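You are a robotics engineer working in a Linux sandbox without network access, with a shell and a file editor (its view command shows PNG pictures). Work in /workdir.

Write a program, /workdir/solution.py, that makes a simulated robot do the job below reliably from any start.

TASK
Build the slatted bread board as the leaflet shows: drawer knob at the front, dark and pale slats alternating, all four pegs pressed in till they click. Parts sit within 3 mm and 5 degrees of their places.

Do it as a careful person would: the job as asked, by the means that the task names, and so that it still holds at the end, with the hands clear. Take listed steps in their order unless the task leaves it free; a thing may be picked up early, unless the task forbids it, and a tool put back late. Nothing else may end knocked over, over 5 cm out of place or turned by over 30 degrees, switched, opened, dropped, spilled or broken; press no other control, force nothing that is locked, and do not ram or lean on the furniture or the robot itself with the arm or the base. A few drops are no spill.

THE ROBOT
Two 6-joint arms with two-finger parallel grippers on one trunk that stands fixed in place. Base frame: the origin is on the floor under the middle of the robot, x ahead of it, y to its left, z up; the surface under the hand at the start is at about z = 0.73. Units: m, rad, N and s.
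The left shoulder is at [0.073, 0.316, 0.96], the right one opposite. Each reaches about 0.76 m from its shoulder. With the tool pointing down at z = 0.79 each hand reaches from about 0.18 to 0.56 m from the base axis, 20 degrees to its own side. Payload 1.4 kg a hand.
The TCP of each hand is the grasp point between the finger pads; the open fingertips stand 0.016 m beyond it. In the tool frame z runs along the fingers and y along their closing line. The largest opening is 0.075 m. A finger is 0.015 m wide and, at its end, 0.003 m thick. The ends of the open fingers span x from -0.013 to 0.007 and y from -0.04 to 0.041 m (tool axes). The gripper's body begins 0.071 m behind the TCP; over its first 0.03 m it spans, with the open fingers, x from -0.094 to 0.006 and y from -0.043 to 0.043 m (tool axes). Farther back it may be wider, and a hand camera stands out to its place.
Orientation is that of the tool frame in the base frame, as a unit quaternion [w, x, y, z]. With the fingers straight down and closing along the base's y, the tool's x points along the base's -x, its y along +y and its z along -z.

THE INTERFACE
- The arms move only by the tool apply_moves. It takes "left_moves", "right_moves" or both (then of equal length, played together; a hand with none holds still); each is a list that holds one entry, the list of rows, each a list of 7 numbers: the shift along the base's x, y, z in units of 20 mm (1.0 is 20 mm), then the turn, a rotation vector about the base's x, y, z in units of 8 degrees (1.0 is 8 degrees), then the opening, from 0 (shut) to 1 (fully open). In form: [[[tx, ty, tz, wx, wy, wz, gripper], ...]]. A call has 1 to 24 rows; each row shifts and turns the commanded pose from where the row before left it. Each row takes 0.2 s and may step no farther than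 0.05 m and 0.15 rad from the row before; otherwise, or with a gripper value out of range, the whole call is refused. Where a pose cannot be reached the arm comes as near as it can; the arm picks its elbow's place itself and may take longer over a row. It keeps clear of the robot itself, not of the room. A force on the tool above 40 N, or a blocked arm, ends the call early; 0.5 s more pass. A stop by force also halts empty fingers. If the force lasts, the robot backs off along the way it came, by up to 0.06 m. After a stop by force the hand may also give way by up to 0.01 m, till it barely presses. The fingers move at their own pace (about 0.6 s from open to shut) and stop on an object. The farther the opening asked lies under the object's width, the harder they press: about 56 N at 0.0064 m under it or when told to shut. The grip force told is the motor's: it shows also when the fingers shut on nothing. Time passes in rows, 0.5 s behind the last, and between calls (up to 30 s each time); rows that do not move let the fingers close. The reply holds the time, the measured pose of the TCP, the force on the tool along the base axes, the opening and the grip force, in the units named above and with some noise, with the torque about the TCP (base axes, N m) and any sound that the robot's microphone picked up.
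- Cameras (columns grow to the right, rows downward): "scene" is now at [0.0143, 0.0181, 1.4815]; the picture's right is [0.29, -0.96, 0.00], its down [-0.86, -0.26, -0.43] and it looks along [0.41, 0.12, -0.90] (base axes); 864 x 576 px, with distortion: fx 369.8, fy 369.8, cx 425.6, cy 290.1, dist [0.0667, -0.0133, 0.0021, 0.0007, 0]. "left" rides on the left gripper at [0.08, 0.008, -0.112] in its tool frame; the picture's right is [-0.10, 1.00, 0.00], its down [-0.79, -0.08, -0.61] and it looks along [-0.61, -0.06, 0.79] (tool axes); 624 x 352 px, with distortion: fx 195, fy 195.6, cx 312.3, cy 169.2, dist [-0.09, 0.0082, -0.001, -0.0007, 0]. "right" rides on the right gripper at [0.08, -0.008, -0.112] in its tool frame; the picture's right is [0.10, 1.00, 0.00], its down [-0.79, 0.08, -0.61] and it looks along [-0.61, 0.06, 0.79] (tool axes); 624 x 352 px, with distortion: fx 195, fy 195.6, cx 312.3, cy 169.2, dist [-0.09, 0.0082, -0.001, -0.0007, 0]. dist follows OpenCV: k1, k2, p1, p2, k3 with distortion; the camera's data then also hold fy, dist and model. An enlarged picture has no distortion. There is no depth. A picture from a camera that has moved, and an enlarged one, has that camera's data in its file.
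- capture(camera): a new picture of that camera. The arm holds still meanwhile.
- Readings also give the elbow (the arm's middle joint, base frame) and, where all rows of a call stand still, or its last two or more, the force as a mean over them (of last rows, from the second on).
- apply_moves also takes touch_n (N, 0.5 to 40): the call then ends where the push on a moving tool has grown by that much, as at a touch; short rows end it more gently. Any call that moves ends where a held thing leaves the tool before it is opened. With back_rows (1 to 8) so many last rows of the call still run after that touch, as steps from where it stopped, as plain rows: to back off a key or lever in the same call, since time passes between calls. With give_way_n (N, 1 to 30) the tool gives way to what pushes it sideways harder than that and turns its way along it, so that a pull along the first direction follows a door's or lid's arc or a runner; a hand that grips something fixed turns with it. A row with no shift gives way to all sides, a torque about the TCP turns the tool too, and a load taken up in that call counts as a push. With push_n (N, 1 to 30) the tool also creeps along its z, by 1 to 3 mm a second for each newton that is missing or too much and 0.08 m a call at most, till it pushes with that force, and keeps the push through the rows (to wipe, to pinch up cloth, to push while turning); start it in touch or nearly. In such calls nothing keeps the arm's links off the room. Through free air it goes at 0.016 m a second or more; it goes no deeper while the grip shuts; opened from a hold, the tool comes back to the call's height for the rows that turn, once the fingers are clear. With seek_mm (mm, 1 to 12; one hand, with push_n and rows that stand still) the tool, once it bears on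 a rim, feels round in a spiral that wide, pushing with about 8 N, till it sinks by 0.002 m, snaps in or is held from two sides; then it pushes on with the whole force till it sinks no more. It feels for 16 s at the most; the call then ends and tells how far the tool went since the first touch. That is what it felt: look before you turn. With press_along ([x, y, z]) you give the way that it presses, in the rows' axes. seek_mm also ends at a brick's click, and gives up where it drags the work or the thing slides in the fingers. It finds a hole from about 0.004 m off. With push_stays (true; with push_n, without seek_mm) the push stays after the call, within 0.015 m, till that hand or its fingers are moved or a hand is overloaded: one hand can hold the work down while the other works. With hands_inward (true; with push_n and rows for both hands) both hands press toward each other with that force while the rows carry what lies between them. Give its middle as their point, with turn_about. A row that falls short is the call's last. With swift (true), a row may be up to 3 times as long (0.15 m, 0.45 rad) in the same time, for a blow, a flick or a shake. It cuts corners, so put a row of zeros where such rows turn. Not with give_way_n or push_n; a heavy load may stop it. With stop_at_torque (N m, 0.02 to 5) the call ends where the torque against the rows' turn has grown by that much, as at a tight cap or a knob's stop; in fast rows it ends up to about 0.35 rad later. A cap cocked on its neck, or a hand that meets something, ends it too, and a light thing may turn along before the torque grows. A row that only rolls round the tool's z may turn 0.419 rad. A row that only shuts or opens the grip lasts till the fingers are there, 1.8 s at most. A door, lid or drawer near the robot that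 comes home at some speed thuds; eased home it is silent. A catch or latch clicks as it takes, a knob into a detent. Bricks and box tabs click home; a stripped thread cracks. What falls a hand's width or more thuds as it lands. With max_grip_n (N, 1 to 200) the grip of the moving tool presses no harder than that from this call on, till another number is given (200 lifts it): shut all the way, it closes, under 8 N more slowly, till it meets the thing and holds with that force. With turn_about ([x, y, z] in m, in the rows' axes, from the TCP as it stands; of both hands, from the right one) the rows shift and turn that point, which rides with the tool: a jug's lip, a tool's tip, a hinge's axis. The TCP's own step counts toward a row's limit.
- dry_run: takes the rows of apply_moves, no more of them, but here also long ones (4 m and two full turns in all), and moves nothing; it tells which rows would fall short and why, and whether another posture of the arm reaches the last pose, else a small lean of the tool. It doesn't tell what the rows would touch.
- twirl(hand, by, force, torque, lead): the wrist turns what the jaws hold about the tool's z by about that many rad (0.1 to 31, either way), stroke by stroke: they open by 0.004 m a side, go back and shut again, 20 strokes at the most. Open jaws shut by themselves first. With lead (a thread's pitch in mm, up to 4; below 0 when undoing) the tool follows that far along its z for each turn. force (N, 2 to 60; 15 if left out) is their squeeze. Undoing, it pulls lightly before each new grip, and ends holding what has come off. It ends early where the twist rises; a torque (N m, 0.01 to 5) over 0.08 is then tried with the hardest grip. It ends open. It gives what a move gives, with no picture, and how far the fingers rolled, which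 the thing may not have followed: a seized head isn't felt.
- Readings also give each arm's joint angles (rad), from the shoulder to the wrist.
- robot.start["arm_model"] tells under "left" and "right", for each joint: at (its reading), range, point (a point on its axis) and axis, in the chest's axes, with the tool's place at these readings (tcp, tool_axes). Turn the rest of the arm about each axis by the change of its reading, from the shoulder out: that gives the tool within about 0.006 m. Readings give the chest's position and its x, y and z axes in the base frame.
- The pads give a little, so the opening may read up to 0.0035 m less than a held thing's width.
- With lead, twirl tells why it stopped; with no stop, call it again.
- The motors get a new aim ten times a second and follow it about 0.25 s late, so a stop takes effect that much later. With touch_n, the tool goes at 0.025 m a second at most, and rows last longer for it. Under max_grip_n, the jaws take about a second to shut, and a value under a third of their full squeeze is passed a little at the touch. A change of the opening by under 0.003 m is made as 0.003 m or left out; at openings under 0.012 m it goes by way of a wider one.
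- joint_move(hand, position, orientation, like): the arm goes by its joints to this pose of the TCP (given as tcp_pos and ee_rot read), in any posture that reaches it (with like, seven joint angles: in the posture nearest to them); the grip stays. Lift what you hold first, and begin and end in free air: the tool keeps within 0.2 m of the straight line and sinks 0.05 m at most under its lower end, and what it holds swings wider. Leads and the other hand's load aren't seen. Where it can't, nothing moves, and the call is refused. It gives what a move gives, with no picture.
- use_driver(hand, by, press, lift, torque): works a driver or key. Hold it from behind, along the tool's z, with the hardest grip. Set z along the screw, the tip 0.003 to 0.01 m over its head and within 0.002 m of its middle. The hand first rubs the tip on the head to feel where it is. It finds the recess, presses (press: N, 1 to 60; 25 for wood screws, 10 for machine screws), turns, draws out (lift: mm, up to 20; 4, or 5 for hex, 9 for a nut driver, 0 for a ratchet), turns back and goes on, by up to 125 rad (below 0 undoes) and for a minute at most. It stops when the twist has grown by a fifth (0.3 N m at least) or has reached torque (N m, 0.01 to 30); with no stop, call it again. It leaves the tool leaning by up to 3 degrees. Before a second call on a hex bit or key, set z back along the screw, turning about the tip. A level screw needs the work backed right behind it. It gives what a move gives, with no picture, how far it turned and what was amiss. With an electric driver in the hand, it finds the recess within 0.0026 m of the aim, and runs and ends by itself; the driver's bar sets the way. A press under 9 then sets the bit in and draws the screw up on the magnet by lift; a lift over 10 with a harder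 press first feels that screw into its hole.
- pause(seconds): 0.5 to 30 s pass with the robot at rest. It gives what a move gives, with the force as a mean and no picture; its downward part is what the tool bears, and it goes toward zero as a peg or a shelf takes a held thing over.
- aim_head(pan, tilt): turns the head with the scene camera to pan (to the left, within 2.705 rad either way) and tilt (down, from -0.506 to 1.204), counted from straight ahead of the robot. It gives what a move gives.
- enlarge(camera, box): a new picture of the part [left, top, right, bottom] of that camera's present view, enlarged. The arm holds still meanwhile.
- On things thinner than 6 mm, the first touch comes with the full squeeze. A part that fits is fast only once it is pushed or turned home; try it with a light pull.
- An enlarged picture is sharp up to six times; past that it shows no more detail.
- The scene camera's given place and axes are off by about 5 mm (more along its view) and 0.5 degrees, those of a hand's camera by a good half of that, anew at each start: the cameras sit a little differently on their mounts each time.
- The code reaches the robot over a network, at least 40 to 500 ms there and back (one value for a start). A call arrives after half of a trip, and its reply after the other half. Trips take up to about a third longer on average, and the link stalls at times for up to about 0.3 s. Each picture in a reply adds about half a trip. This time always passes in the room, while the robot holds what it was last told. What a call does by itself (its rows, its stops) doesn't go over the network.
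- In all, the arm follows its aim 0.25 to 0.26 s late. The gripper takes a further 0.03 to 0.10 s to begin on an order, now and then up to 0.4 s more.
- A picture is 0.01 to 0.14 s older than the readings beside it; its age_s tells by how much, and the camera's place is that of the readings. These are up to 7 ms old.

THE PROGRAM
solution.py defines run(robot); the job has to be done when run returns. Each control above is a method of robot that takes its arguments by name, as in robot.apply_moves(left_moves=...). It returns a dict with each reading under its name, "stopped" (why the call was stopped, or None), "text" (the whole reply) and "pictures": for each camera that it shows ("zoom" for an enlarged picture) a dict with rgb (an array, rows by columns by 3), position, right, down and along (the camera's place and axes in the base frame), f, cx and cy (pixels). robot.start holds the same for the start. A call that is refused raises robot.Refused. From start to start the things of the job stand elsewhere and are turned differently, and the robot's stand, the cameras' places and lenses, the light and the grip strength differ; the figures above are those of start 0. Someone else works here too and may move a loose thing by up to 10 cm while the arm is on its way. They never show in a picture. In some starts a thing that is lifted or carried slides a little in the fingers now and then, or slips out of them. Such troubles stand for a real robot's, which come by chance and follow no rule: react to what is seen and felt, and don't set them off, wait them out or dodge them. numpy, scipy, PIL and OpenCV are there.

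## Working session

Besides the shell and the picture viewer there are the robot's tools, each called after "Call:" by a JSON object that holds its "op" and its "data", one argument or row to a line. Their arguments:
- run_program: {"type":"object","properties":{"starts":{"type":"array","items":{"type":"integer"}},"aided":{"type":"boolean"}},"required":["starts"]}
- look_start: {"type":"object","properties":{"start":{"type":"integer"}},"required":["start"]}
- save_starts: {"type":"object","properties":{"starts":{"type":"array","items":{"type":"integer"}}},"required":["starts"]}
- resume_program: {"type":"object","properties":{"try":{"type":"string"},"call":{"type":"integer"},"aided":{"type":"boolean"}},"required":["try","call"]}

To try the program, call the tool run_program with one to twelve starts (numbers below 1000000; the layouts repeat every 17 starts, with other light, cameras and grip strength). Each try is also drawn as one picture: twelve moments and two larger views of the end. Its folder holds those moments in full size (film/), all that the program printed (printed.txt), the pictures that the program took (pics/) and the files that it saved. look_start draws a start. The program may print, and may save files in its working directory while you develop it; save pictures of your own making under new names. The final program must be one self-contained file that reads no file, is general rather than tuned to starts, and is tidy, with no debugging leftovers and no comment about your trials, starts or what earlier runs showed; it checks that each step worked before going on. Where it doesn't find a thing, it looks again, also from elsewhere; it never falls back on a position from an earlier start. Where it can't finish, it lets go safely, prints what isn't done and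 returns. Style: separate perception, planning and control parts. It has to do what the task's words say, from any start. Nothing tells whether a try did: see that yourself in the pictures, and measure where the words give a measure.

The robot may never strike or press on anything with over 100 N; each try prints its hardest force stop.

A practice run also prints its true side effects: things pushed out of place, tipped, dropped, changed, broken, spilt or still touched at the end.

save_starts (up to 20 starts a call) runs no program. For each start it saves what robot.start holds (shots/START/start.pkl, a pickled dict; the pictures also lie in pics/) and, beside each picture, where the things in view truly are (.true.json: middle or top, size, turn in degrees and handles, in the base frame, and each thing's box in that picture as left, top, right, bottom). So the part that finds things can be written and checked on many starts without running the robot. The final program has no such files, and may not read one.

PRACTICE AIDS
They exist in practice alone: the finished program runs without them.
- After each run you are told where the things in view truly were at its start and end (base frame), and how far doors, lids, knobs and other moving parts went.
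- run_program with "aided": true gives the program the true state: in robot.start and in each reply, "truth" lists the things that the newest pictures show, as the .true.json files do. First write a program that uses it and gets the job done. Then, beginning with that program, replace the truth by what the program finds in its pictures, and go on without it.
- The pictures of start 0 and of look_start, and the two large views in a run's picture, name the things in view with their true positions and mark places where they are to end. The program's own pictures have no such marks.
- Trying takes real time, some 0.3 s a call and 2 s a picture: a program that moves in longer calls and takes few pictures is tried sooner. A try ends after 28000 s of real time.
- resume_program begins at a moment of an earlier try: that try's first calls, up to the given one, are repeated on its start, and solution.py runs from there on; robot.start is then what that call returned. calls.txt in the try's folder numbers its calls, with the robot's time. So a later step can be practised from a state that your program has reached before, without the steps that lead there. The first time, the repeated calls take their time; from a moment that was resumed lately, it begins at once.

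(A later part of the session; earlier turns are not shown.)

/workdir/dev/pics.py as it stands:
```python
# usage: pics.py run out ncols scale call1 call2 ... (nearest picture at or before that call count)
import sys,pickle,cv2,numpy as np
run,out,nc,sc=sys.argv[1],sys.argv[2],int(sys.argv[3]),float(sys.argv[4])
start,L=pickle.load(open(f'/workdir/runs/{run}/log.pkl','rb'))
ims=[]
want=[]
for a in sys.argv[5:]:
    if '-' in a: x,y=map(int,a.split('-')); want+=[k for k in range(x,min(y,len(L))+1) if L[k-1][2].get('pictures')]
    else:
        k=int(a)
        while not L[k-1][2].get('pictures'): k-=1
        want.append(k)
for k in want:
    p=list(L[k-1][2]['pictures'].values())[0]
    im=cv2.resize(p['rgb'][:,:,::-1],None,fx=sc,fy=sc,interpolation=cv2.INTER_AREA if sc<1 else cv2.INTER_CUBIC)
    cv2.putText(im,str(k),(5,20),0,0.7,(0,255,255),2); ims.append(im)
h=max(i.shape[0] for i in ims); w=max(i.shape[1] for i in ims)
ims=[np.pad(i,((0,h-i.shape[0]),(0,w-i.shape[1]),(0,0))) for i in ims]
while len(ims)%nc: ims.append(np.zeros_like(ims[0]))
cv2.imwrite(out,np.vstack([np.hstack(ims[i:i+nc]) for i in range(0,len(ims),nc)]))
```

Call:
{"op": "run_program", "data": {
  "starts": [1,3,6,8,9,11,14,15,16,7]
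}}

```text
start 1: the program ran to its end; ended at 91 s after 45 calls; force stops 0; side effects: none; picture: runs/010_start1/film.png
truly, at the start (base frame, m): bread board base middle [0.452, 0.078, 0.741], turned -86.0 degrees; notched rail middle [0.262, 0.076, 0.747], turned 162.0 degrees; notched rail middle [0.361, -0.154, 0.755], turned -92.0 degrees; back rail middle [0.548, 0.42, 0.755], turned -90.0 degrees; crumb drawer middle [0.357, -0.286, 0.755], turned -92.0 degrees; dark slat middle [0.258, 0.42, 0.752], turned -90.0 degrees; pale slat middle [0.422, 0.42, 0.752], turned -90.0 degrees; dark slat middle [0.299, 0.42, 0.752], turned -90.0 degrees; pale slat middle [0.34, 0.42, 0.752], turned -90.0 degrees; dark slat middle [0.381, 0.42, 0.752], turned -90.0 degrees; pale slat middle [0.504, 0.42, 0.752], turned -90.0 degrees; dark slat middle [0.463, 0.42, 0.752], turned -90.0 degrees; keeper strip middle [0.506, -0.22, 0.75], turned -2.0 degrees; keeper strip middle [0.556, -0.221, 0.75], turned -2.0 degrees; locking peg middle [0.28, 0.26, 0.769], turned -90.0 degrees; locking peg middle [0.35, 0.26, 0.769], turned -90.0 degrees
truly, at the end (base frame, m): bread board base middle [0.456, -0.018, 0.741], turned -79.0 degrees; notched rail middle [0.401, -0.101, 0.764], turned 102.0 degrees; notched rail middle [0.371, -0.234, 0.755], turned -89.0 degrees; back rail middle [0.548, 0.42, 0.755], turned -90.0 degrees; crumb drawer middle [0.373, -0.365, 0.755], turned -89.0 degrees; dark slat middle [0.258, 0.42, 0.752], turned -90.0 degrees; pale slat middle [0.422, 0.42, 0.752], turned -90.0 degrees; dark slat middle [0.299, 0.42, 0.752], turned -90.0 degrees; pale slat middle [0.34, 0.42, 0.752], turned -90.0 degrees; dark slat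 middle [0.381, 0.42, 0.752], turned -90.0 degrees; pale slat middle [0.504, 0.42, 0.752], turned -90.0 degrees; dark slat middle [0.463, 0.42, 0.752], turned -90.0 degrees; keeper strip middle [0.518, -0.293, 0.75], turned 2.0 degrees; keeper strip middle [0.568, -0.291, 0.75], turned 2.0 degrees; locking peg middle [0.28, 0.26, 0.769], turned -90.0 degrees; locking peg middle [0.35, 0.26, 0.769], turned -90.0 degrees
Stopped, because the right camera doesn't show what it should. Not done: right rail, left rail, back rail, drawer, dark slat 7, dark slat 5, dark slat 3, dark slat 1, pale slat 6, pale slat 4, pale slat 2, right keeper, left keeper, back right peg, back left peg, front right peg, front left peg, pressing the back right peg, pressing the back left peg, pressing the front right peg, pressing the front left peg.
done 0 clicked 0 real 242

start 3: the program ran to its end; ended at 364 s after 234 calls; force stops 0; side effects: none; picture: runs/010_start3/film.png
truly, at the start (base frame, m): bread board base middle [0.499, 0.033, 0.741], turned -92.0 degrees; notched rail middle [0.322, 0.014, 0.747], turned -164.0 degrees; notched rail middle [0.397, -0.228, 0.755], turned 91.0 degrees; back rail middle [0.598, 0.37, 0.755], turned -90.0 degrees; crumb drawer middle [0.402, -0.349, 0.755], turned -91.0 degrees; dark slat middle [0.308, 0.37, 0.752], turned -90.0 degrees; pale slat middle [0.472, 0.37, 0.752], turned -90.0 degrees; dark slat middle [0.349, 0.37, 0.752], turned -90.0 degrees; pale slat middle [0.39, 0.37, 0.752], turned -90.0 degrees; dark slat middle [0.431, 0.37, 0.752], turned -90.0 degrees; pale slat middle [0.554, 0.37, 0.752], turned -90.0 degrees; dark slat middle [0.513, 0.37, 0.752], turned -90.0 degrees; keeper strip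 middle [0.55, -0.281, 0.75], turned -1.0 degrees; keeper strip middle [0.6, -0.282, 0.75], turned -1.0 degrees; locking peg middle [0.33, 0.21, 0.769], turned -90.0 degrees; locking peg middle [0.4, 0.21, 0.769], turned -90.0 degrees
truly, at the end (base frame, m): bread board base middle [0.398, 0.017, 0.741], turned -89.0 degrees; notched rail middle [0.401, -0.071, 0.761], turned 91.0 degrees; notched rail middle [0.396, 0.105, 0.761], turned -89.0 degrees; back rail middle [0.498, 0.011, 0.782], turned 93.0 degrees; crumb drawer middle [0.402, -0.349, 0.755], turned -91.0 degrees; dark slat middle [0.308, 0.37, 0.752], turned -90.0 degrees; pale slat middle [0.472, 0.37, 0.752], turned -90.0 degrees; dark slat middle [0.349, 0.37, 0.752], turned -90.0 degrees; pale slat middle [0.39, 0.37, 0.752], turned -90.0 degrees; dark slat middle [0.431, 0.37, 0.752], turned -90.0 degrees; pale slat middle [0.554, 0.37, 0.752], turned -90.0 degrees; dark slat middle [0.513, 0.37, 0.752], turned -90.0 degrees; keeper strip middle [0.55, -0.281, 0.75], turned -1.0 degrees; keeper strip middle [0.6, -0.282, 0.75], turned -1.0 degrees; locking peg middle [0.33, 0.21, 0.769], turned -90.0 degrees; locking peg middle [0.4, 0.21, 0.769], turned -90.0 degrees
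Stopped, because there is no place for the back. Not done: back rail, drawer, dark slat 7, dark slat 5, dark slat 3, dark slat 1, pale slat 6, pale slat 4, pale slat 2, right keeper, left keeper, back right peg, back left peg, front right peg, front left peg, pressing the back right peg, pressing the back left peg, pressing the front right peg, pressing the front left peg.
done 2 clicked 0 real 1081

start 6: the program ran to its end; ended at 232 s after 119 calls; force stops 0; side effects: none; picture: runs/010_start6/film.png
truly, at the start (base frame, m): bread board base middle [0.49, 0.01, 0.741], turned -92.0 degrees; notched rail middle [0.324, -0.049, 0.752], turned -179.0 degrees; notched rail middle [0.401, -0.221, 0.755], turned -94.0 degrees; back rail middle [0.598, 0.37, 0.755], turned -90.0 degrees; crumb drawer middle [0.391, -0.353, 0.755], turned -94.0 degrees; dark slat middle [0.308, 0.37, 0.752], turned -90.0 degrees; pale slat middle [0.472, 0.37, 0.752], turned -90.0 degrees; dark slat middle [0.349, 0.37, 0.752], turned -90.0 degrees; pale slat middle [0.39, 0.37, 0.752], turned -90.0 degrees; dark slat middle [0.431, 0.37, 0.752], turned -90.0 degrees; pale slat middle [0.554, 0.37, 0.752], turned -90.0 degrees; dark slat middle [0.513, 0.37, 0.752], turned -90.0 degrees; keeper strip middle [0.542, -0.294, 0.75], turned -4.0 degrees; keeper strip middle [0.592, -0.297, 0.75], turned -4.0 degrees; locking peg middle [0.33, 0.21, 0.769], turned -90.0 degrees; locking peg middle [0.4, 0.21, 0.769], turned -90.0 degrees
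truly, at the end (base frame, m): bread board base middle [0.445, 0.032, 0.741], turned -76.0 degrees; notched rail middle [0.425, 0.099, 0.765], turned -93.0 degrees; notched rail middle [0.466, -0.054, 0.761], turned 103.0 degrees; back rail middle [0.598, 0.37, 0.755], turned -90.0 degrees; crumb drawer middle [0.391, -0.353, 0.755], turned -94.0 degrees; dark slat middle [0.308, 0.37, 0.752], turned -90.0 degrees; pale slat middle [0.472, 0.37, 0.752], turned -90.0 degrees; dark slat middle [0.349, 0.37, 0.752], turned -90.0 degrees; pale slat middle [0.39, 0.37, 0.752], turned -90.0 degrees; dark slat middle [0.431, 0.37, 0.752], turned -90.0 degrees; pale slat middle [0.554, 0.37, 0.752], turned -90.0 degrees; dark slat middle [0.513, 0.37, 0.752], turned -90.0 degrees; keeper strip middle [0.542, -0.294, 0.75], turned -4.0 degrees; keeper strip middle [0.592, -0.297, 0.75], turned -4.0 degrees; locking peg middle [0.33, 0.21, 0.769], turned -90.0 degrees; locking peg middle [0.4, 0.21, 0.769], turned -90.0 degrees
Stopped, because the board wasn't found. Not done: back rail, drawer, dark slat 7, dark slat 5, dark slat 3, dark slat 1, pale slat 6, pale slat 4, pale slat 2, right keeper, left keeper, back right peg, back left peg, front right peg, front left peg, pressing the back right peg, pressing the back left peg, pressing the front right peg, pressing the front left peg.
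done 2 clicked 0 real 689

start 8: the program ran to its end; ended at 119 s after 68 calls; force stops 0; side effects: none; picture: runs/010_start8/film.png
truly, at the start (base frame, m): bread board base middle [0.437, 0.058, 0.741], turned -88.0 degrees; notched rail middle [0.259, 0.01, 0.752], turned 1.0 degrees; notched rail middle [0.354, -0.172, 0.755], turned -95.0 degrees; back rail middle [0.548, 0.42, 0.755], turned -90.0 degrees; crumb drawer middle [0.343, -0.303, 0.755], turned -95.0 degrees; dark slat middle [0.258, 0.42, 0.752], turned -90.0 degrees; pale slat middle [0.422, 0.42, 0.752], turned -90.0 degrees; dark slat middle [0.299, 0.42, 0.752], turned -90.0 degrees; pale slat middle [0.34, 0.42, 0.752], turned -90.0 degrees; dark slat middle [0.381, 0.42, 0.752], turned -90.0 degrees; pale slat middle [0.504, 0.42, 0.752], turned -90.0 degrees; dark slat middle [0.463, 0.42, 0.752], turned -90.0 degrees; keeper strip middle [0.495, -0.245, 0.75], turned -5.0 degrees; keeper strip middle [0.545, -0.249, 0.75], turned -5.0 degrees; locking peg middle [0.28, 0.26, 0.769], turned -90.0 degrees; locking peg middle [0.35, 0.26, 0.769], turned -90.0 degrees
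truly, at the end (base frame, m): bread board base middle [0.437, 0.058, 0.741], turned -88.0 degrees; notched rail middle [0.256, 0.007, 0.752], turned 0.0 degrees; notched rail middle [0.354, -0.172, 0.755], turned -95.0 degrees; back rail middle [0.548, 0.42, 0.755], turned -90.0 degrees; crumb drawer middle [0.343, -0.303, 0.755], turned -95.0 degrees; dark slat middle [0.258, 0.42, 0.752], turned -90.0 degrees; pale slat middle [0.422, 0.42, 0.752], turned -90.0 degrees; dark slat middle [0.299, 0.42, 0.752], turned -90.0 degrees; pale slat middle [0.34, 0.42, 0.752], turned -90.0 degrees; dark slat middle [0.381, 0.42, 0.752], turned -90.0 degrees; pale slat middle [0.504, 0.42, 0.752], turned -90.0 degrees; dark slat middle [0.463, 0.42, 0.752], turned -90.0 degrees; keeper strip middle [0.495, -0.245, 0.75], turned -5.0 degrees; keeper strip middle [0.545, -0.249, 0.75], turned -5.0 degrees; locking peg middle [0.28, 0.26, 0.769], turned -90.0 degrees; locking peg middle [0.35, 0.26, 0.769], turned -90.0 degrees
Stopped, because there is no place for the rail. Not done: right rail, left rail, back rail, drawer, dark slat 7, dark slat 5, dark slat 3, dark slat 1, pale slat 6, pale slat 4, pale slat 2, right keeper, left keeper, back right peg, back left peg, front right peg, front left peg, pressing the back right peg, pressing the back left peg, pressing the front right peg, pressing the front left peg.
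done 0 clicked 0 real 285

start 9: the program ran to its end; ended at 366 s after 251 calls; force stops 0; side effects: none; picture: runs/010_start9/film.png
truly, at the start (base frame, m): bread board base middle [0.446, 0.089, 0.741], turned -92.0 degrees; notched rail middle [0.258, 0.076, 0.747], turned 179.0 degrees; notched rail middle [0.352, -0.168, 0.755], turned -90.0 degrees; back rail middle [0.548, 0.42, 0.755], turned -90.0 degrees; crumb drawer middle [0.351, -0.3, 0.755], turned -90.0 degrees; dark slat middle [0.258, 0.42, 0.752], turned -90.0 degrees; pale slat middle [0.422, 0.42, 0.752], turned -90.0 degrees; dark slat middle [0.299, 0.42, 0.752], turned -90.0 degrees; pale slat middle [0.34, 0.42, 0.752], turned -90.0 degrees; dark slat middle [0.381, 0.42, 0.752], turned -90.0 degrees; pale slat middle [0.504, 0.42, 0.752], turned -90.0 degrees; dark slat middle [0.463, 0.42, 0.752], turned -90.0 degrees; keeper strip middle [0.498, -0.23, 0.75], turned 0.0 degrees; keeper strip middle [0.548, -0.23, 0.75], turned 0.0 degrees; locking peg middle [0.28, 0.26, 0.769], turned -90.0 degrees; locking peg middle [0.35, 0.26, 0.769], turned -90.0 degrees
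truly, at the end (base frame, m): bread board base middle [0.388, 0.065, 0.741], turned -89.0 degrees; notched rail middle [0.39, -0.023, 0.761], turned 91.0 degrees; notched rail middle [0.386, 0.153, 0.761], turned -89.0 degrees; back rail middle [0.49, 0.056, 0.782], turned -88.0 degrees; crumb drawer middle [0.351, -0.3, 0.755], turned -90.0 degrees; dark slat middle [0.258, 0.42, 0.752], turned -90.0 degrees; pale slat middle [0.422, 0.42, 0.752], turned -90.0 degrees; dark slat middle [0.299, 0.42, 0.752], turned -90.0 degrees; pale slat middle [0.34, 0.42, 0.752], turned -90.0 degrees; dark slat middle [0.381, 0.42, 0.752], turned -90.0 degrees; pale slat middle [0.504, 0.42, 0.752], turned -90.0 degrees; dark slat middle [0.463, 0.42, 0.752], turned -90.0 degrees; keeper strip middle [0.498, -0.23, 0.75], turned 0.0 degrees; keeper strip middle [0.548, -0.23, 0.75], turned 0.0 degrees; locking peg middle [0.28, 0.26, 0.769], turned -90.0 degrees; locking peg middle [0.35, 0.26, 0.769], turned -90.0 degrees
Stopped, because there is no place for the back. Not done: back rail, drawer, dark slat 7, dark slat 5, dark slat 3, dark slat 1, pale slat 6, pale slat 4, pale slat 2, right keeper, left keeper, back right peg, back left peg, front right peg, front left peg, pressing the back right peg, pressing the back left peg, pressing the front right peg, pressing the front left peg.
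done 2 clicked 0 real 1059

start 11: the program ran to its end; ended at 809 s after 540 calls; force stops 0; side effects: none; picture: runs/010_start11/film.png
truly, at the start (base frame, m): bread board base middle [0.453, -0.024, 0.741], turned -93.0 degrees; notched rail middle [0.323, -0.205, 0.755], turned -90.0 degrees; notched rail middle [0.323, -0.271, 0.755], turned -90.0 degrees; back rail middle [0.548, 0.32, 0.755], turned -90.0 degrees; crumb drawer middle [0.317, -0.397, 0.755], turned 92.0 degrees; dark slat middle [0.258, 0.32, 0.752], turned -90.0 degrees; pale slat middle [0.422, 0.32, 0.752], turned -90.0 degrees; dark slat middle [0.299, 0.32, 0.752], turned -90.0 degrees; pale slat middle [0.34, 0.32, 0.752], turned -90.0 degrees; dark slat middle [0.381, 0.32, 0.752], turned -90.0 degrees; pale slat middle [0.504, 0.32, 0.752], turned -90.0 degrees; dark slat middle [0.463, 0.32, 0.752], turned -90.0 degrees; keeper strip middle [0.47, -0.332, 0.75], turned 0.0 degrees; keeper strip middle [0.52, -0.332, 0.75], turned 0.0 degrees; locking peg middle [0.28, 0.16, 0.769], turned -90.0 degrees; locking peg middle [0.35, 0.16, 0.769], turned -90.0 degrees
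truly, at the end (base frame, m): bread board base middle [0.397, -0.027, 0.741], turned -91.0 degrees; notched rail middle [0.398, 0.062, 0.761], turned -91.0 degrees; notched rail middle [0.395, -0.115, 0.761], turned 89.0 degrees; back rail middle [0.499, -0.029, 0.761], turned 89.0 degrees; crumb drawer middle [0.378, -0.028, 0.761], turned -91.0 degrees; dark slat middle [0.475, -0.028, 0.772], turned 89.0 degrees; pale slat middle [0.397, -0.027, 0.772], turned -91.0 degrees; dark slat middle [0.423, -0.028, 0.772], turned -91.0 degrees; pale slat middle [0.449, -0.027, 0.772], turned -91.0 degrees; dark slat middle [0.371, -0.027, 0.772], turned -91.0 degrees; pale slat middle [0.345, -0.026, 0.772], turned -91.0 degrees; dark slat middle [0.319, -0.026, 0.772], turned -91.0 degrees; keeper strip middle [0.394, -0.116, 0.782], turned -94.0 degrees; keeper strip middle [0.399, 0.062, 0.782], turned 89.0 degrees; locking peg middle [0.492, -0.122, 0.809], turned -101.0 degrees; locking peg middle [0.35, 0.16, 0.769], turned -90.0 degrees
Stopped, because there is no place for the peg. Not done: back right peg, back left peg, front right peg, front left peg, pressing the back right peg, pressing the back left peg, pressing the front right peg, pressing the front left peg.
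done 13 clicked 0 real 2546

start 14: the program ran to its end; ended at 805 s after 488 calls; force stops 0; side effects: none; picture: runs/010_start14/film.png
truly, at the start (base frame, m): bread board base middle [0.448, 0.069, 0.741], turned -94.0 degrees; notched rail middle [0.354, -0.09, 0.755], turned -91.0 degrees; notched rail middle [0.352, -0.156, 0.755], turned -91.0 degrees; back rail middle [0.546, 0.425, 0.755], turned -91.0 degrees; crumb drawer middle [0.349, -0.288, 0.755], turned -91.0 degrees; dark slat middle [0.256, 0.431, 0.752], turned -91.0 degrees; pale slat middle [0.42, 0.428, 0.752], turned -91.0 degrees; dark slat middle [0.297, 0.43, 0.752], turned -91.0 degrees; pale slat middle [0.338, 0.429, 0.752], turned -91.0 degrees; dark slat middle [0.379, 0.429, 0.752], turned -91.0 degrees; pale slat middle [0.502, 0.426, 0.752], turned -91.0 degrees; dark slat middle [0.461, 0.427, 0.752], turned -91.0 degrees; keeper strip middle [0.497, -0.221, 0.75], turned -1.0 degrees; keeper strip middle [0.547, -0.222, 0.75], turned -1.0 degrees; locking peg middle [0.275, 0.27, 0.769], turned -91.0 degrees; locking peg middle [0.345, 0.269, 0.769], turned -91.0 degrees
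truly, at the end (base frame, m): bread board base middle [0.393, 0.079, 0.741], turned -90.0 degrees; notched rail middle [0.393, 0.167, 0.761], turned -90.0 degrees; notched rail middle [0.392, -0.01, 0.761], turned 90.0 degrees; back rail middle [0.495, 0.078, 0.761], turned 90.0 degrees; crumb drawer middle [0.374, 0.08, 0.761], turned -90.0 degrees; dark slat middle [0.47, 0.079, 0.772], turned 89.0 degrees; pale slat middle [0.445, 0.079, 0.772], turned 90.0 degrees; dark slat middle [0.419, 0.08, 0.772], turned 90.0 degrees; pale slat middle [0.23, 0.078, 0.736], turned 90.0 degrees; dark slat middle [0.366, 0.08, 0.772], turned 90.0 degrees; pale slat middle [0.392, 0.08, 0.772], turned 90.0 degrees; dark slat middle [0.314, 0.08, 0.772], turned 90.0 degrees; keeper strip middle [0.497, -0.221, 0.75], turned -1.0 degrees; keeper strip middle [0.547, -0.222, 0.75], turned -1.0 degrees; locking peg middle [0.275, 0.269, 0.769], turned -91.0 degrees; locking peg middle [0.345, 0.268, 0.769], turned -91.0 degrees
Stopped, because the fingers missed the pale. Not done: pale slat 2, right keeper, left keeper, back right peg, back left peg, front right peg, front left peg, pressing the back right peg, pressing the back left peg, pressing the front right peg, pressing the front left peg.
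done 10 clicked 0 real 2142

start 15: the program ran to its end; ended at 217 s after 151 calls; force stops 0; side effects: none; picture: runs/010_start15/film.png
truly, at the start (base frame, m): bread board base middle [0.45, 0.031, 0.741], turned -92.0 degrees; notched rail middle [0.333, -0.147, 0.755], turned -92.0 degrees; notched rail middle [0.331, -0.213, 0.755], turned -92.0 degrees; back rail middle [0.546, 0.381, 0.755], turned -89.0 degrees; crumb drawer middle [0.327, -0.345, 0.755], turned -92.0 degrees; dark slat middle [0.256, 0.376, 0.752], turned -89.0 degrees; pale slat middle [0.42, 0.379, 0.752], turned -89.0 degrees; dark slat middle [0.297, 0.377, 0.752], turned -89.0 degrees; pale slat middle [0.338, 0.377, 0.752], turned -89.0 degrees; dark slat middle [0.379, 0.378, 0.752], turned -89.0 degrees; pale slat middle [0.502, 0.38, 0.752], turned -89.0 degrees; dark slat middle [0.461, 0.379, 0.752], turned -89.0 degrees; keeper strip middle [0.475, -0.28, 0.75], turned -2.0 degrees; keeper strip middle [0.525, -0.281, 0.75], turned -2.0 degrees; locking peg middle [0.281, 0.238, 0.744], turned -176.0 degrees; locking peg middle [0.351, 0.218, 0.769], turned -89.0 degrees
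truly, at the end (base frame, m): bread board base middle [0.392, 0.021, 0.741], turned -90.0 degrees; notched rail middle [0.391, 0.109, 0.761], turned -90.0 degrees; notched rail middle [0.392, -0.067, 0.761], turned 90.0 degrees; back rail middle [0.49, 0.01, 0.782], turned 91.0 degrees; crumb drawer middle [0.327, -0.345, 0.755], turned -92.0 degrees; dark slat middle [0.256, 0.376, 0.752], turned -89.0 degrees; pale slat middle [0.42, 0.379, 0.752], turned -89.0 degrees; dark slat middle [0.297, 0.377, 0.752], turned -89.0 degrees; pale slat middle [0.338, 0.377, 0.752], turned -89.0 degrees; dark slat middle [0.379, 0.378, 0.752], turned -89.0 degrees; pale slat middle [0.502, 0.38, 0.752], turned -89.0 degrees; dark slat middle [0.461, 0.379, 0.752], turned -89.0 degrees; keeper strip middle [0.475, -0.28, 0.75], turned -2.0 degrees; keeper strip middle [0.525, -0.281, 0.75], turned -2.0 degrees; locking peg middle [0.28, 0.239, 0.744], turned 117.0 degrees; locking peg middle [0.351, 0.217, 0.769], turned -89.0 degrees
Stopped, because there is no place for the back. Not done: back rail, drawer, dark slat 7, dark slat 5, dark slat 3, dark slat 1, pale slat 6, pale slat 4, pale slat 2, right keeper, left keeper, back right peg, back left peg, front right peg, front left peg, pressing the back right peg, pressing the back left peg, pressing the front right peg, pressing the front left peg.
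done 2 clicked 0 real 587

start 16: the program ran to its end; ended at 661 s after 424 calls; force stops 0; side effects: none; picture: runs/010_start16/film.png
truly, at the start (base frame, m): bread board base middle [0.433, 0.149, 0.741], turned -89.0 degrees; notched rail middle [0.33, -0.05, 0.755], turned -85.0 degrees; notched rail middle [0.336, -0.115, 0.755], turned -85.0 degrees; back rail middle [0.555, 0.481, 0.755], turned -91.0 degrees; crumb drawer middle [0.347, -0.247, 0.755], turned -85.0 degrees; dark slat middle [0.265, 0.485, 0.752], turned -91.0 degrees; pale slat middle [0.429, 0.483, 0.752], turned -91.0 degrees; dark slat middle [0.306, 0.485, 0.752], turned -91.0 degrees; pale slat middle [0.347, 0.484, 0.752], turned -91.0 degrees; dark slat middle [0.388, 0.484, 0.752], turned -91.0 degrees; pale slat middle [0.511, 0.482, 0.752], turned -91.0 degrees; dark slat middle [0.47, 0.482, 0.752], turned -91.0 degrees; keeper strip middle [0.486, -0.164, 0.75], turned 5.0 degrees; keeper strip middle [0.536, -0.16, 0.75], turned 5.0 degrees; locking peg middle [0.276, 0.345, 0.744], turned 7.0 degrees; locking peg middle [0.347, 0.303, 0.744], turned -2.0 degrees
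truly, at the end (base frame, m): bread board base middle [0.386, 0.127, 0.741], turned -89.0 degrees; notched rail middle [0.385, 0.215, 0.761], turned -89.0 degrees; notched rail middle [0.387, 0.038, 0.761], turned 91.0 degrees; back rail middle [0.488, 0.128, 0.761], turned 91.0 degrees; crumb drawer middle [0.367, 0.125, 0.761], turned -89.0 degrees; dark slat middle [0.465, 0.129, 0.772], turned 91.0 degrees; pale slat middle [0.386, 0.127, 0.772], turned 91.0 degrees; dark slat middle [0.412, 0.128, 0.772], turned 91.0 degrees; pale slat middle [0.438, 0.128, 0.772], turned 91.0 degrees; dark slat middle [0.36, 0.127, 0.772], turned 91.0 degrees; pale slat middle [0.334, 0.126, 0.772], turned 91.0 degrees; dark slat middle [0.308, 0.126, 0.772], turned 91.0 degrees; keeper strip middle [0.384, 0.035, 0.782], turned -88.0 degrees; keeper strip middle [0.536, -0.16, 0.75], turned 5.0 degrees; locking peg middle [0.276, 0.347, 0.744], turned 74.0 degrees; locking peg middle [0.347, 0.304, 0.744], turned 65.0 degrees
Stopped, because there is no place for the keeper. Not done: right keeper, left keeper, back right peg, back left peg, front right peg, front left peg, pressing the back right peg, pressing the back left peg, pressing the front right peg, pressing the front left peg.
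done 11 clicked 0 real 1806

start 7: the program ran to its end; ended at 711 s after 353 calls; force stops 0; side effects: none; picture: runs/010_start7/film.png
truly, at the start (base frame, m): bread board base middle [0.503, 0.141, 0.741], turned -90.0 degrees; notched rail middle [0.398, -0.052, 0.755], turned -90.0 degrees; notched rail middle [0.398, -0.118, 0.755], turned -90.0 degrees; back rail middle [0.606, 0.483, 0.755], turned -90.0 degrees; crumb drawer middle [0.398, -0.25, 0.755], turned -90.0 degrees; dark slat middle [0.316, 0.483, 0.752], turned -90.0 degrees; pale slat middle [0.48, 0.483, 0.752], turned -90.0 degrees; dark slat middle [0.357, 0.483, 0.752], turned -90.0 degrees; pale slat middle [0.398, 0.483, 0.752], turned -90.0 degrees; dark slat middle [0.439, 0.483, 0.752], turned -90.0 degrees; pale slat middle [0.562, 0.483, 0.752], turned -90.0 degrees; dark slat middle [0.521, 0.483, 0.752], turned -90.0 degrees; keeper strip middle [0.544, -0.18, 0.75], turned 0.0 degrees; keeper strip middle [0.594, -0.18, 0.75], turned 0.0 degrees; locking peg middle [0.338, 0.323, 0.769], turned -90.0 degrees; locking peg middle [0.422, 0.314, 0.744], turned 49.0 degrees
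truly, at the end (base frame, m): bread board base middle [0.39, 0.124, 0.741], turned -89.0 degrees; notched rail middle [0.391, 0.036, 0.761], turned 91.0 degrees; notched rail middle [0.389, 0.212, 0.761], turned -89.0 degrees; back rail middle [0.492, 0.125, 0.761], turned 91.0 degrees; crumb drawer middle [0.372, 0.124, 0.761], turned -89.0 degrees; dark slat middle [0.468, 0.125, 0.772], turned 91.0 degrees; pale slat middle [0.39, 0.124, 0.772], turned 91.0 degrees; dark slat middle [0.416, 0.124, 0.772], turned 91.0 degrees; pale slat middle [0.442, 0.125, 0.772], turned 91.0 degrees; dark slat middle [0.365, 0.124, 0.772], turned 91.0 degrees; pale slat middle [0.338, 0.124, 0.772], turned -89.0 degrees; dark slat middle [0.312, 0.123, 0.772], turned 91.0 degrees; keeper strip middle [0.391, 0.038, 0.782], turned 91.0 degrees; keeper strip middle [0.592, -0.18, 0.75], turned 0.0 degrees; locking peg middle [0.338, 0.323, 0.769], turned -90.0 degrees; locking peg middle [0.421, 0.315, 0.744], turned 116.0 degrees
Stopped, because there is no place for the keeper. Not done: right keeper, left keeper, back right peg, back left peg, front right peg, front left peg, pressing the back right peg, pressing the back left peg, pressing the front right peg, pressing the front left peg.
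done 12 clicked 0 real 1723
```

```bash
cd /workdir && for s in 1 8; do echo "== $s"; cut -c1-170 runs/010_start$s/notes.txt | head -42; done
```

```text
== 1
9 8 MOVE right rail right 0.38 0 False w 24.00 p 5.00
17 36 seen rail 0.85 [  0.9 402. ] [-0.6 -0.8 -2.3 -0.6  0.3  0.3]
19 39 seen rail 0.82 [  0.8 396. ] [-0.1 -0.1 -0.5 -0.1  0.1  0.1]
21 44 shut 23.70 [ 0.   0.9 -1.   0.2 -0.1 -0.1]
23 47 held 0.84 [  0.8 109. ] [ 0.2 -0.3  1.3 -0.  -0.7 -0.2]
25 51 seen base 0.85 [  0.8 126. ] [ 0.1  0.1 -0.  -0.  -0.  -0. ]
25 51 held 0.13 [  0.1 109. ] [-2.   0.2 -0.1  0.1  0.4  0.1]
25 51 held 0.27 [  0.3 110. ] [-1.  -1.1  0.2 -0.4  9.8  0.1]
26 54 SETBACK something holds the right hand back
29 58 held 0.15 [  0.1 108. ] [-2.6 -0.   0.   0.   0.2  0. ]
29 58 held 0.31 [  0.3 117. ] [-4.6  0.4  2.2 -0.1  7.2  0.7]
30 61 SETBACK something holds the right hand back
33 65 held 0.14 [  0.1 105. ] [-3.2  0.1 -0.4  0.   0.2 -0. ]
33 65 held 0.27 [  0.3 122. ] [-1.5  0.7  0.1  0.2  9.4  0.6]
34 69 SETBACK something holds the right hand back
37 73 look? 0.34 683 [ 2.7  1.   0.9 -0.2 -0.   0.1]
37 73 look? 0.31 690 [-3.4  6.8  5.7 -0.5 -0.2 -0.3]
37 73 SETBACK the right camera doesn't show what it should
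40 79 look? 0.29 579 [ 1.  -2.7  3.   0.2 -0.   0.3]
40 79 look? 0.27 568 [ 1.4  1.4  3.7  0.5 -0.4  0.6]
== 8
9 8 MOVE left rail left 2.08 0 False w 24.00 p 25.00
17 31 seen rail 0.99 [  1. 156.] [-0.6 -0.2  0.   0.  -0.  -0.1]
17 31 SETBACK a rail has been moved
23 39 board 0.84 [-0.1 -0.   0.   0.   0.   0. ]
23 39 MOVE left rail left 2.55 0 False w 24.00 p 35.00
25 47 seen rail 0.96 [  1. 144.] [-0.1 -0.1  0.   0.   0.  -0.2]
27 50 seen rail 0.97 [  1. 140.] [-0.  -0.2 -0.   0.   0.  -0. ]
29 53 SETBACK something holds the left hand back
35 59 board 0.84 [ 0.  0.  0.  0.  0. -0.]
35 59 MOVE left rail left 2.91 0 False w 24.00 p 30.00
37 67 seen rail 1.00 [ 1. 90.] [-0.2  0.6  0.   0.   0.   0. ]
39 69 seen rail 1.00 [ 1. 90.] [-0.  -0.2  0.   0.   0.   0. ]
41 72 SETBACK something holds the left hand back
47 79 board 0.83 [-0. -0.  0.  0.  0. -0.]
47 79 MOVE left rail right 2.98 0 False w 24.00 p 35.00
55 94 seen rail 0.50 [ 0.6 95. ] [-2.9 10.5  0.  -0.  -0.  -1.9]
57 97 seen rail 0.55 [  0.7 103. ] [ 0.3  2.   0.  -0.   0.  -0.1]
60 102 shut 23.70 [-0.1  0.2  0.2  0.1  0.1 -0.2]
62 104 held 0.49 [ 0.5 63. ] [-2.5 -0.4 -1.3 -0.2  1.1 -0.6]
62 104 held 0.90 [ 0.9 73. ] [  5.3  -0.1 -10.8  -0.1   2.4  -0.2]
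62 104 SETBACK there is no place for the rail
```

View /workdir/runs/010_start1/film.png

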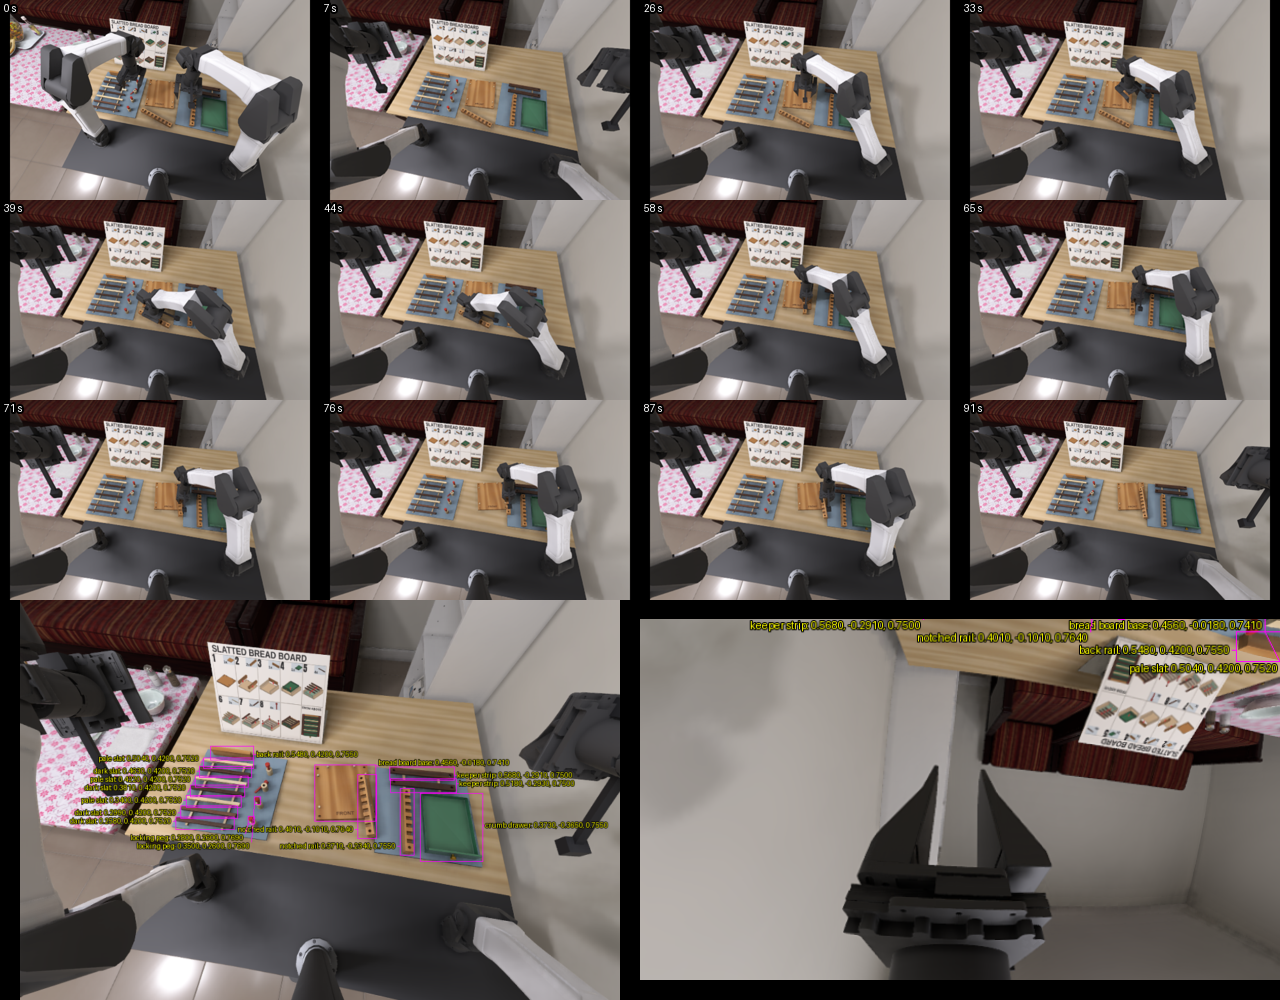

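```bash
cd /workdir && python3 dev/pics.py 010_start1 tmp/a.png 2 1 19 23 25 29; python3 - <<'E'
import pickle,numpy as np
np.set_printoptions(precision=3,suppress=True,linewidth=170)
st,L=pickle.load(open('/workdir/runs/010_start1/log.pkl','rb'))
for k in range(19,28):
    n,kw,r=L[k]
    if n=='apply_moves': print(k+1,len(kw['right_moves'][0]),np.array(r['right_tcp_pos']),r['right_wrist_force'],r['right_torque'],r['right_width'],r['right_finger_force'],r['stopped'])
E
```

```text
20 4 [0.249 0.038 0.763] [-0.5, -0.2, 0.7] [-0.04, 0.04, 0.03] 0.0439 0.1 None
21 1 [0.249 0.038 0.763] [-0.3, 1.1, 1.2] [-0.19, 0.11, 0.01] 0.0237 55.7 None
22 6 [0.249 0.035 0.805] [-0.1, -0.6, -2.4] [-0.01, -0.01, -0.01] 0.0237 55.6 None
24 13 [ 0.423 -0.012  0.8  ] [-1.7, -1.4, -1.5] [-0.01, 0.04, 0.04] 0.0231 56.0 None
26 3 [ 0.422 -0.013  0.798] [2.1, 1.1, 15.8] [-0.07, -0.01, 0.06] 0.0229 56.5 None
27 4 [ 0.422 -0.015  0.82 ] [0.1, -1.2, -2.2] [0.04, 0.02, 0.01] 0.0231 55.7 None
28 5 [0.383 0.017 0.793] [-0.2, 0.0, 0.2] [0.01, -0.08, -0.01] 0.0229 56.4 None
```

View /workdir/tmp/a.png

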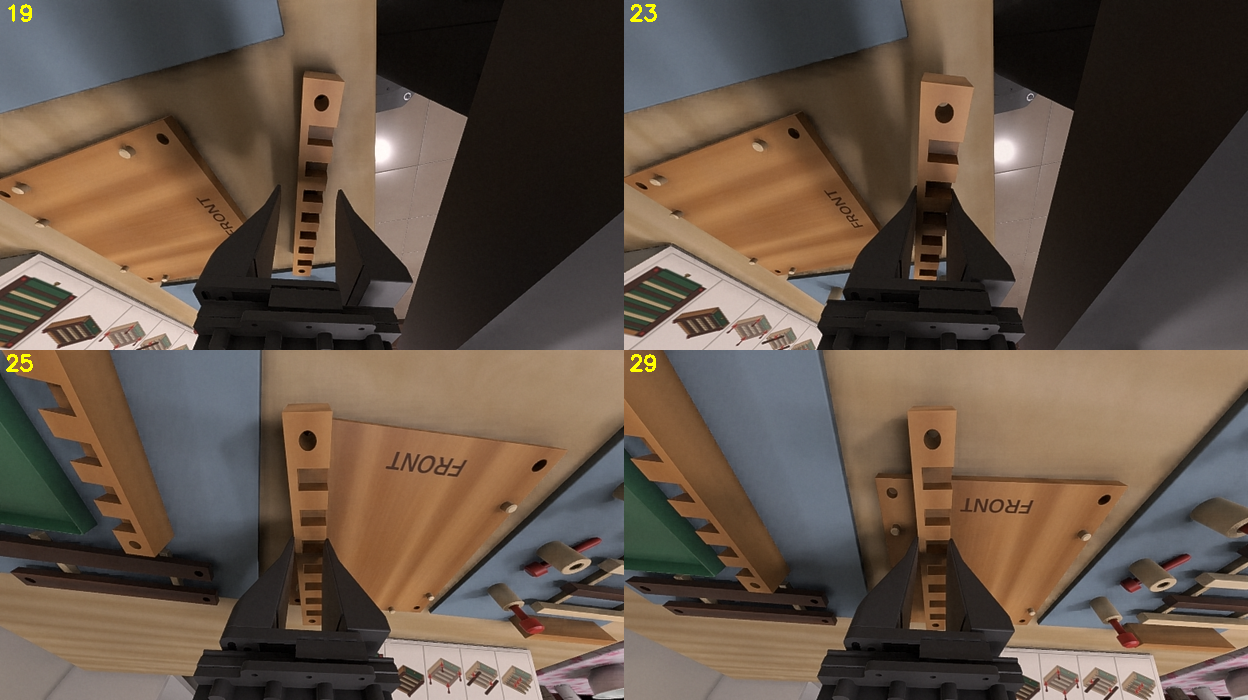

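```bash
cd /workdir && cp -r src bak/src_010 && cat dev/snap.py; for s in 3 6; do echo "== $s"; grep -v "seen base" runs/010_start$s/notes.txt | cut -c1-130 | sed -n '1,200p' | awk '{ if ($3!="seen" || $5<0.7) print }' | head -64; done
```

```text
# snapshots of the model just before each find_part / find_load of a logged run
from replay import *
run=sys.argv[1]; out=[]
def hook(job):
    ey=job.eyes
    def keep(tag,hand,view,part,doubt):
        im=view.image; view.image=None
        out.append((job.robot.k,tag,copy.deepcopy((view,job.table,hand.bodies,hand.frame,hand.load,part,doubt)))); view.image=im
    fp,fl=ey.find_part,ey.find_load
    def find_part(hand,view,part,doubt): keep('part',hand,view,part,doubt); return fp(hand,view,part,doubt)
    def find_load(hand,view,doubt): keep('load',hand,view,hand.load,doubt); return fl(hand,view,doubt)
    ey.find_part,ey.find_load=find_part,find_load
import __main__,lib
lib.PATIENCE=5
replay(run,[9999],hook)
pickle.dump(out,open(f'/workdir/snaps/{run}.pkl','wb')); print(run,len(out))
== 3
9 7 MOVE right rail right 0.62 0 False w 24.00 p 5.00
17 30 seen rail 0.51 [  0.7 128. ] [ 0.2  0.3 -0.   0.   0.   0. ]
19 32 seen rail 0.69 [  0.7 129. ] [-0.2 -0.  -0.   0.  -0.  -0.1]
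21 36 shut 23.80 [-0.3  0.8 -0.4  0.1 -0.   0. ]
23 37 held 0.67 [  0.8 103. ] [-1.6 -0.2 -0.1 -0.  -0.5 -0.3]
25 43 held 0.56 [  0.7 103. ] [-0.2  0.1  0.2  0.  -0.2  0. ]
25 43 held 0.67 [  0.8 101. ] [-0.8  0.1  1.   0.2 -0.9  0.1]
28 46 held 0.57 [  0.7 135. ] [ 0.5 -0.1 -0.7 -0.   0.5 -0.1]
28 46 held 0.82 [  0.8 144. ] [ 1.3 -0.2 -1.8  0.4  1.5 -0.5]
31 49 aimed [-0.1 -0.2 -0.2 -0.1  0.6  0.6]
32 51 felt [-0.9  0.1  1.4 -0.9  0.1  1.3]
33 51 gate 2.50 [-0.5  0.3  1.6 -0.5  0.3  1.7 -0.5  0.3  1.6]
35 55 MOVE left rail right 6.73 0 True w 24.00 p 0.00
41 63 shut 23.50 [-0.1  0.  -0.2 -0.1 -0.2 -0. ]
43 65 held 0.93 [  0.9 102. ] [ 0.3 -0.3 -0.4 -0.  -0.4 -0.1]
45 70 held 0.80 [  0.8 101. ] [-0.3  0.2  0.6  0.1 -0.3  0. ]
49 76 MOVE left rail left 0.15 0 False w 24.00 p 0.00
62 98 shut 23.50 [ 0.1  0.5 -0.2  0.2  0.2  0.2]
64 100 held 0.81 [  0.8 102. ] [-0.9 -0.4  0.1 -0.3 -0.2 -0. ]
66 105 held 0.88 [ 0.9 99. ] [ 0.1 -0.   0.  -0.   0.2  0. ]
68 107 held 0.87 [  0.9 134. ] [-0.2  0.   0.  -0.  -0.1 -0. ]
71 111 aimed [-0.6 -0.3 -1.2 -0.6  0.5 -1.2]
72 112 felt [ 0.1  0.1  0.2  0.1 -0.  -0.2]
73 112 gate 2.50 [0.6 0.  0.9 0.6 0.1 0.8 0.6 0.1 0.8]
77 120 board 0.71 [-0.5 -0.   0.   0.   0.  -0.1]
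77 120 check rail 0.80 [ 0.8 -0.1 -0.8]
77 120 check rail 0.73 [-0.1  0.1  0.2]
77 120 DRAG left 0.26 [  15.8 -106.3   -0.    -0.    -0.     1.4]
83 131 shut 23.80 [ 1.  -0.1  1.   0.   0.1  0.1]
84 134 slid [ 2.7 32.5  3.7  6.  -0.2  0.8]
85 136 slid [ 2.   3.4  3.3  6.8 -0.6  0.8]
90 144 board 0.68 [ 0.6  1.8  0.   0.  -0.   1.3]
90 144 MOVE back rail left 5.28 -8 False w 16.00 p 25.00
92 148 seen back 0.53 [ 0.5 75. ] [ 1.5 -0.  -0.   0.  -0.   0.1]
94 151 seen back 0.60 [ 0.6 68. ] [-0.1 -0.2 -0.   0.  -0.   0.2]
96 154 shut 15.20 [ 0.8  0.6 -0.3 -0.1 -0.1  0. ]
98 155 held 0.98 [ 1. 53.] [-2.  -0.5 -0.3 -0.3 -0.8 -0.6]
101 164 held 0.67 [ 0.7 52. ] [-0.1  0.1 -0.6  0.1 -0.3  0.3]
103 166 held 0.55 [ 0.5 73. ] [-0.4 -0.1 -0.1 -0.1 -0.3 -0.1]
103 166 held 0.77 [ 0.8 73. ] [ 4.1  0.7 -7.2  0.7  1.9  0.2]
105 169 aimed [ 0.4 -0.1 -0.5  0.3 -0.1 -0.5]
106 172 felt [ 1.3 -2.3 28.3  0.9 -2.2 31.9]
107 172 gate 27.50 [ 2.8 -0.6 30.2  2.7 -0.6 32.4  2.8 -1.1 31.4]
110 176 held 0.76 [ 0.8 50. ] [ 0.2  0.1  0.1  0.1 -0.5  0.3]
113 179 held 0.74 [ 0.7 66. ] [-0.6 -0.1  0.4 -0.1 -0.5 -0. ]
115 181 aimed [ 0.2 -0.2 -0.1  0.5 -0.1  0.8]
116 184 felt [ 0.1 -1.7 27.7 -0.6 -1.7 30.5]
117 184 gate 27.80 [ 1.9  0.6 29.2  1.9  0.6 31.   1.9  0.2 30.2]
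120 188 held 0.80 [ 0.8 54. ] [ 0.4  0.  -0.1 -0.  -1.1  0.2]
122 190 held 0.70 [ 0.7 64. ] [-0.4 -0.   0.1 -0.1 -0.4  0. ]
125 193 aimed [ 0.3 -0.1 -0.3  0.8 -0.1  0. ]
126 196 felt [ 0.7 -1.6 28.2  0.4 -1.6 30.3]
127 196 gate 28.10 [ 3.1  1.3 29.5  3.2  1.3 31.1  3.2  0.9 30.4]
130 200 held 0.75 [ 0.8 53. ] [-0.2  0.   0.1  0.  -1.2  0.1]
132 202 held 0.73 [ 0.7 66. ] [-0.7 -0.   0.1 -0.1 -0.7 -0. ]
133 203 aimed [ 0.5  0.1 -0.7  0.4  0.1 -0.7]
134 206 felt [-0.1 -1.4 29.5 -0.9 -1.4 32.7]
135 206 gate 28.40 [ 1.9  0.8 31.   1.8  0.8 33.1  1.9  0.3 32.2]
136 208 SETBACK the back didn't go in
139 214 held 0.65 [ 0.7 55. ] [ 0.4 -0.3  0.3 -0.1 -0.1 -0.5]
139 214 held 0.78 [ 0.8 55. ] [ 0.  -0.4  1.1  0.3 -0.3 -1.2]
148 225 board 0.70 [ 1.   0.4  0.   0.  -0.   0.3]
148 225 gone back [  0.6 127. ] [441.1  17.7 761.2]
148 225 found back [440.3  15.9 761.8] -104.78 [ 6.4  0.1 56.9]
== 6
9 7 MOVE left rail left 0.38 0 False w 24.00 p 5.00
17 28 seen rail 0.60 [  0.6 135. ] [ 1.4  0.9  0.   0.  -0.  -1. ]
19 30 seen rail 0.57 [  0.6 127. ] [ 0.7  0.4  0.   0.   0.  -0.1]
21 33 shut 23.80 [ 0.2  0.2  0.4 -0.  -0.2 -0.1]
23 35 held 0.85 [  0.9 102. ] [-0.5 -0.2 -1.5 -0.1 -2.2 -0. ]
25 39 held 0.79 [ 0.8 97. ] [ 0.  -0.1 -0.  -0.  -0.2  0. ]
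27 41 held 0.81 [  0.8 135. ] [-0.4 -0.   0.  -0.  -0.6 -0. ]
30 44 aimed [-0.  -0.2 -0.7  0.   0.4 -0.4]
31 46 felt [ 0.  -0.2  0.3  0.   0.4  0.7]
32 46 gate 2.50 [-0.1 -0.4  0.6 -0.1 -0.2  0.7 -0.1 -0.1  0.7]
34 48 MOVE right rail right 6.88 0 True w 24.00 p 0.00
48 70 shut 23.80 [-0.  -0.4 -0.1 -0.  -0.   0.2]
50 71 held 0.93 [  0.9 100. ] [-0.2 -0.4  0.3 -0.3 -0.2 -0. ]
52 77 held 0.63 [ 0.6 97. ] [ 0.2  0.  -0.2  0.   0.3  0. ]
52 77 held 0.71 [ 0.7 97. ] [-1.7  0.1  2.2  0.1 -1.6 -0. ]
56 83 MOVE right rail right 0.86 0 False w 24.00 p 5.00
64 97 shut 23.80 [ 0.4  0.4  0.2  0.1  0.  -0.1]
65 99 STOP stopped in row 6 (right hand): the held thing left the tool; the commanded pose is now the
65 99 SETBACK the rail slipped out of the fingers
71 104 board 0.77 [ 0.5 -1.1  0.   0.   0.  -0. ]
71 104 check rail 0.73 [-0.5  0.2  0.1]
71 104 gone rail [  0.2 440. ] [455.3 -21.6 803.5]
71 104 found rail [452.1 -20.8 761.1] 44.08 [-0.  -0.  57.3]
71 104 MOVE right rail right 1.15 0 False w 24.00 p 10.00
79 129 shut 23.80 [-0.1  0.9 -1.4 -0.3 -0.  -0.1]
81 131 held 0.53 [  0.8 125. ] [ 1.  -0.1 -0.2  0.3 -0.   0.3]
81 131 held 0.53 [  0.9 126. ] [ 1.  -0.1 -0.2  0.2 -0.   0.3]
83 134 held 0.69 [  0.8 128. ] [-0.  -0.  -0.1  0.   0.1 -0. ]
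86 137 held 0.72 [  0.8 148. ] [ 0.  -0.  -0.1  0.   0.1 -0. ]
88 139 aimed [ 0.4  0.2  0.1  0.4 -0.1  0.3]
89 141 felt [ 0.   0.3 -0.5 -0.1 -0.4 -0.3]
90 141 gate 2.50 [ 0.2  0.   0.2  0.2 -0.1  0.3  0.2  0.   0.2]
94 148 board 0.80 [ 0.8 -0.4  0.   0.   0.   0.2]
94 148 check rail 0.76 [-0.3 -0.1  0.2]
94 148 DRAG left 0.36 [  -6.  -108.    -0.    -0.    -0.    -0.3]
100 158 shut 23.80 [-0.7 -0.5  1.1  0.2  0.3  0.3]
101 161 slid [ 9.2 21.7  2.1  4.3 -1.5 -0. ]
102 162 slid [ 5.   3.5  3.6  4.9 -2.5  0.1]
107 170 board 0.16 [0. 0. 0. 0. 0. 0.]
107 170 SETBACK a part isn't in its place
111 170 board 0.25 [0. 0. 0. 0. 0. 0.]
111 170 SETBACK the board wasn't found
115 170 board 0.22 [0. 0. 0. 0. 0. 0.]
115 170 SETBACK the board wasn't found
119 170 board 0.23 [0. 0. 0. 0. 0. 0.]
119 170 SETBACK the board wasn't found
```

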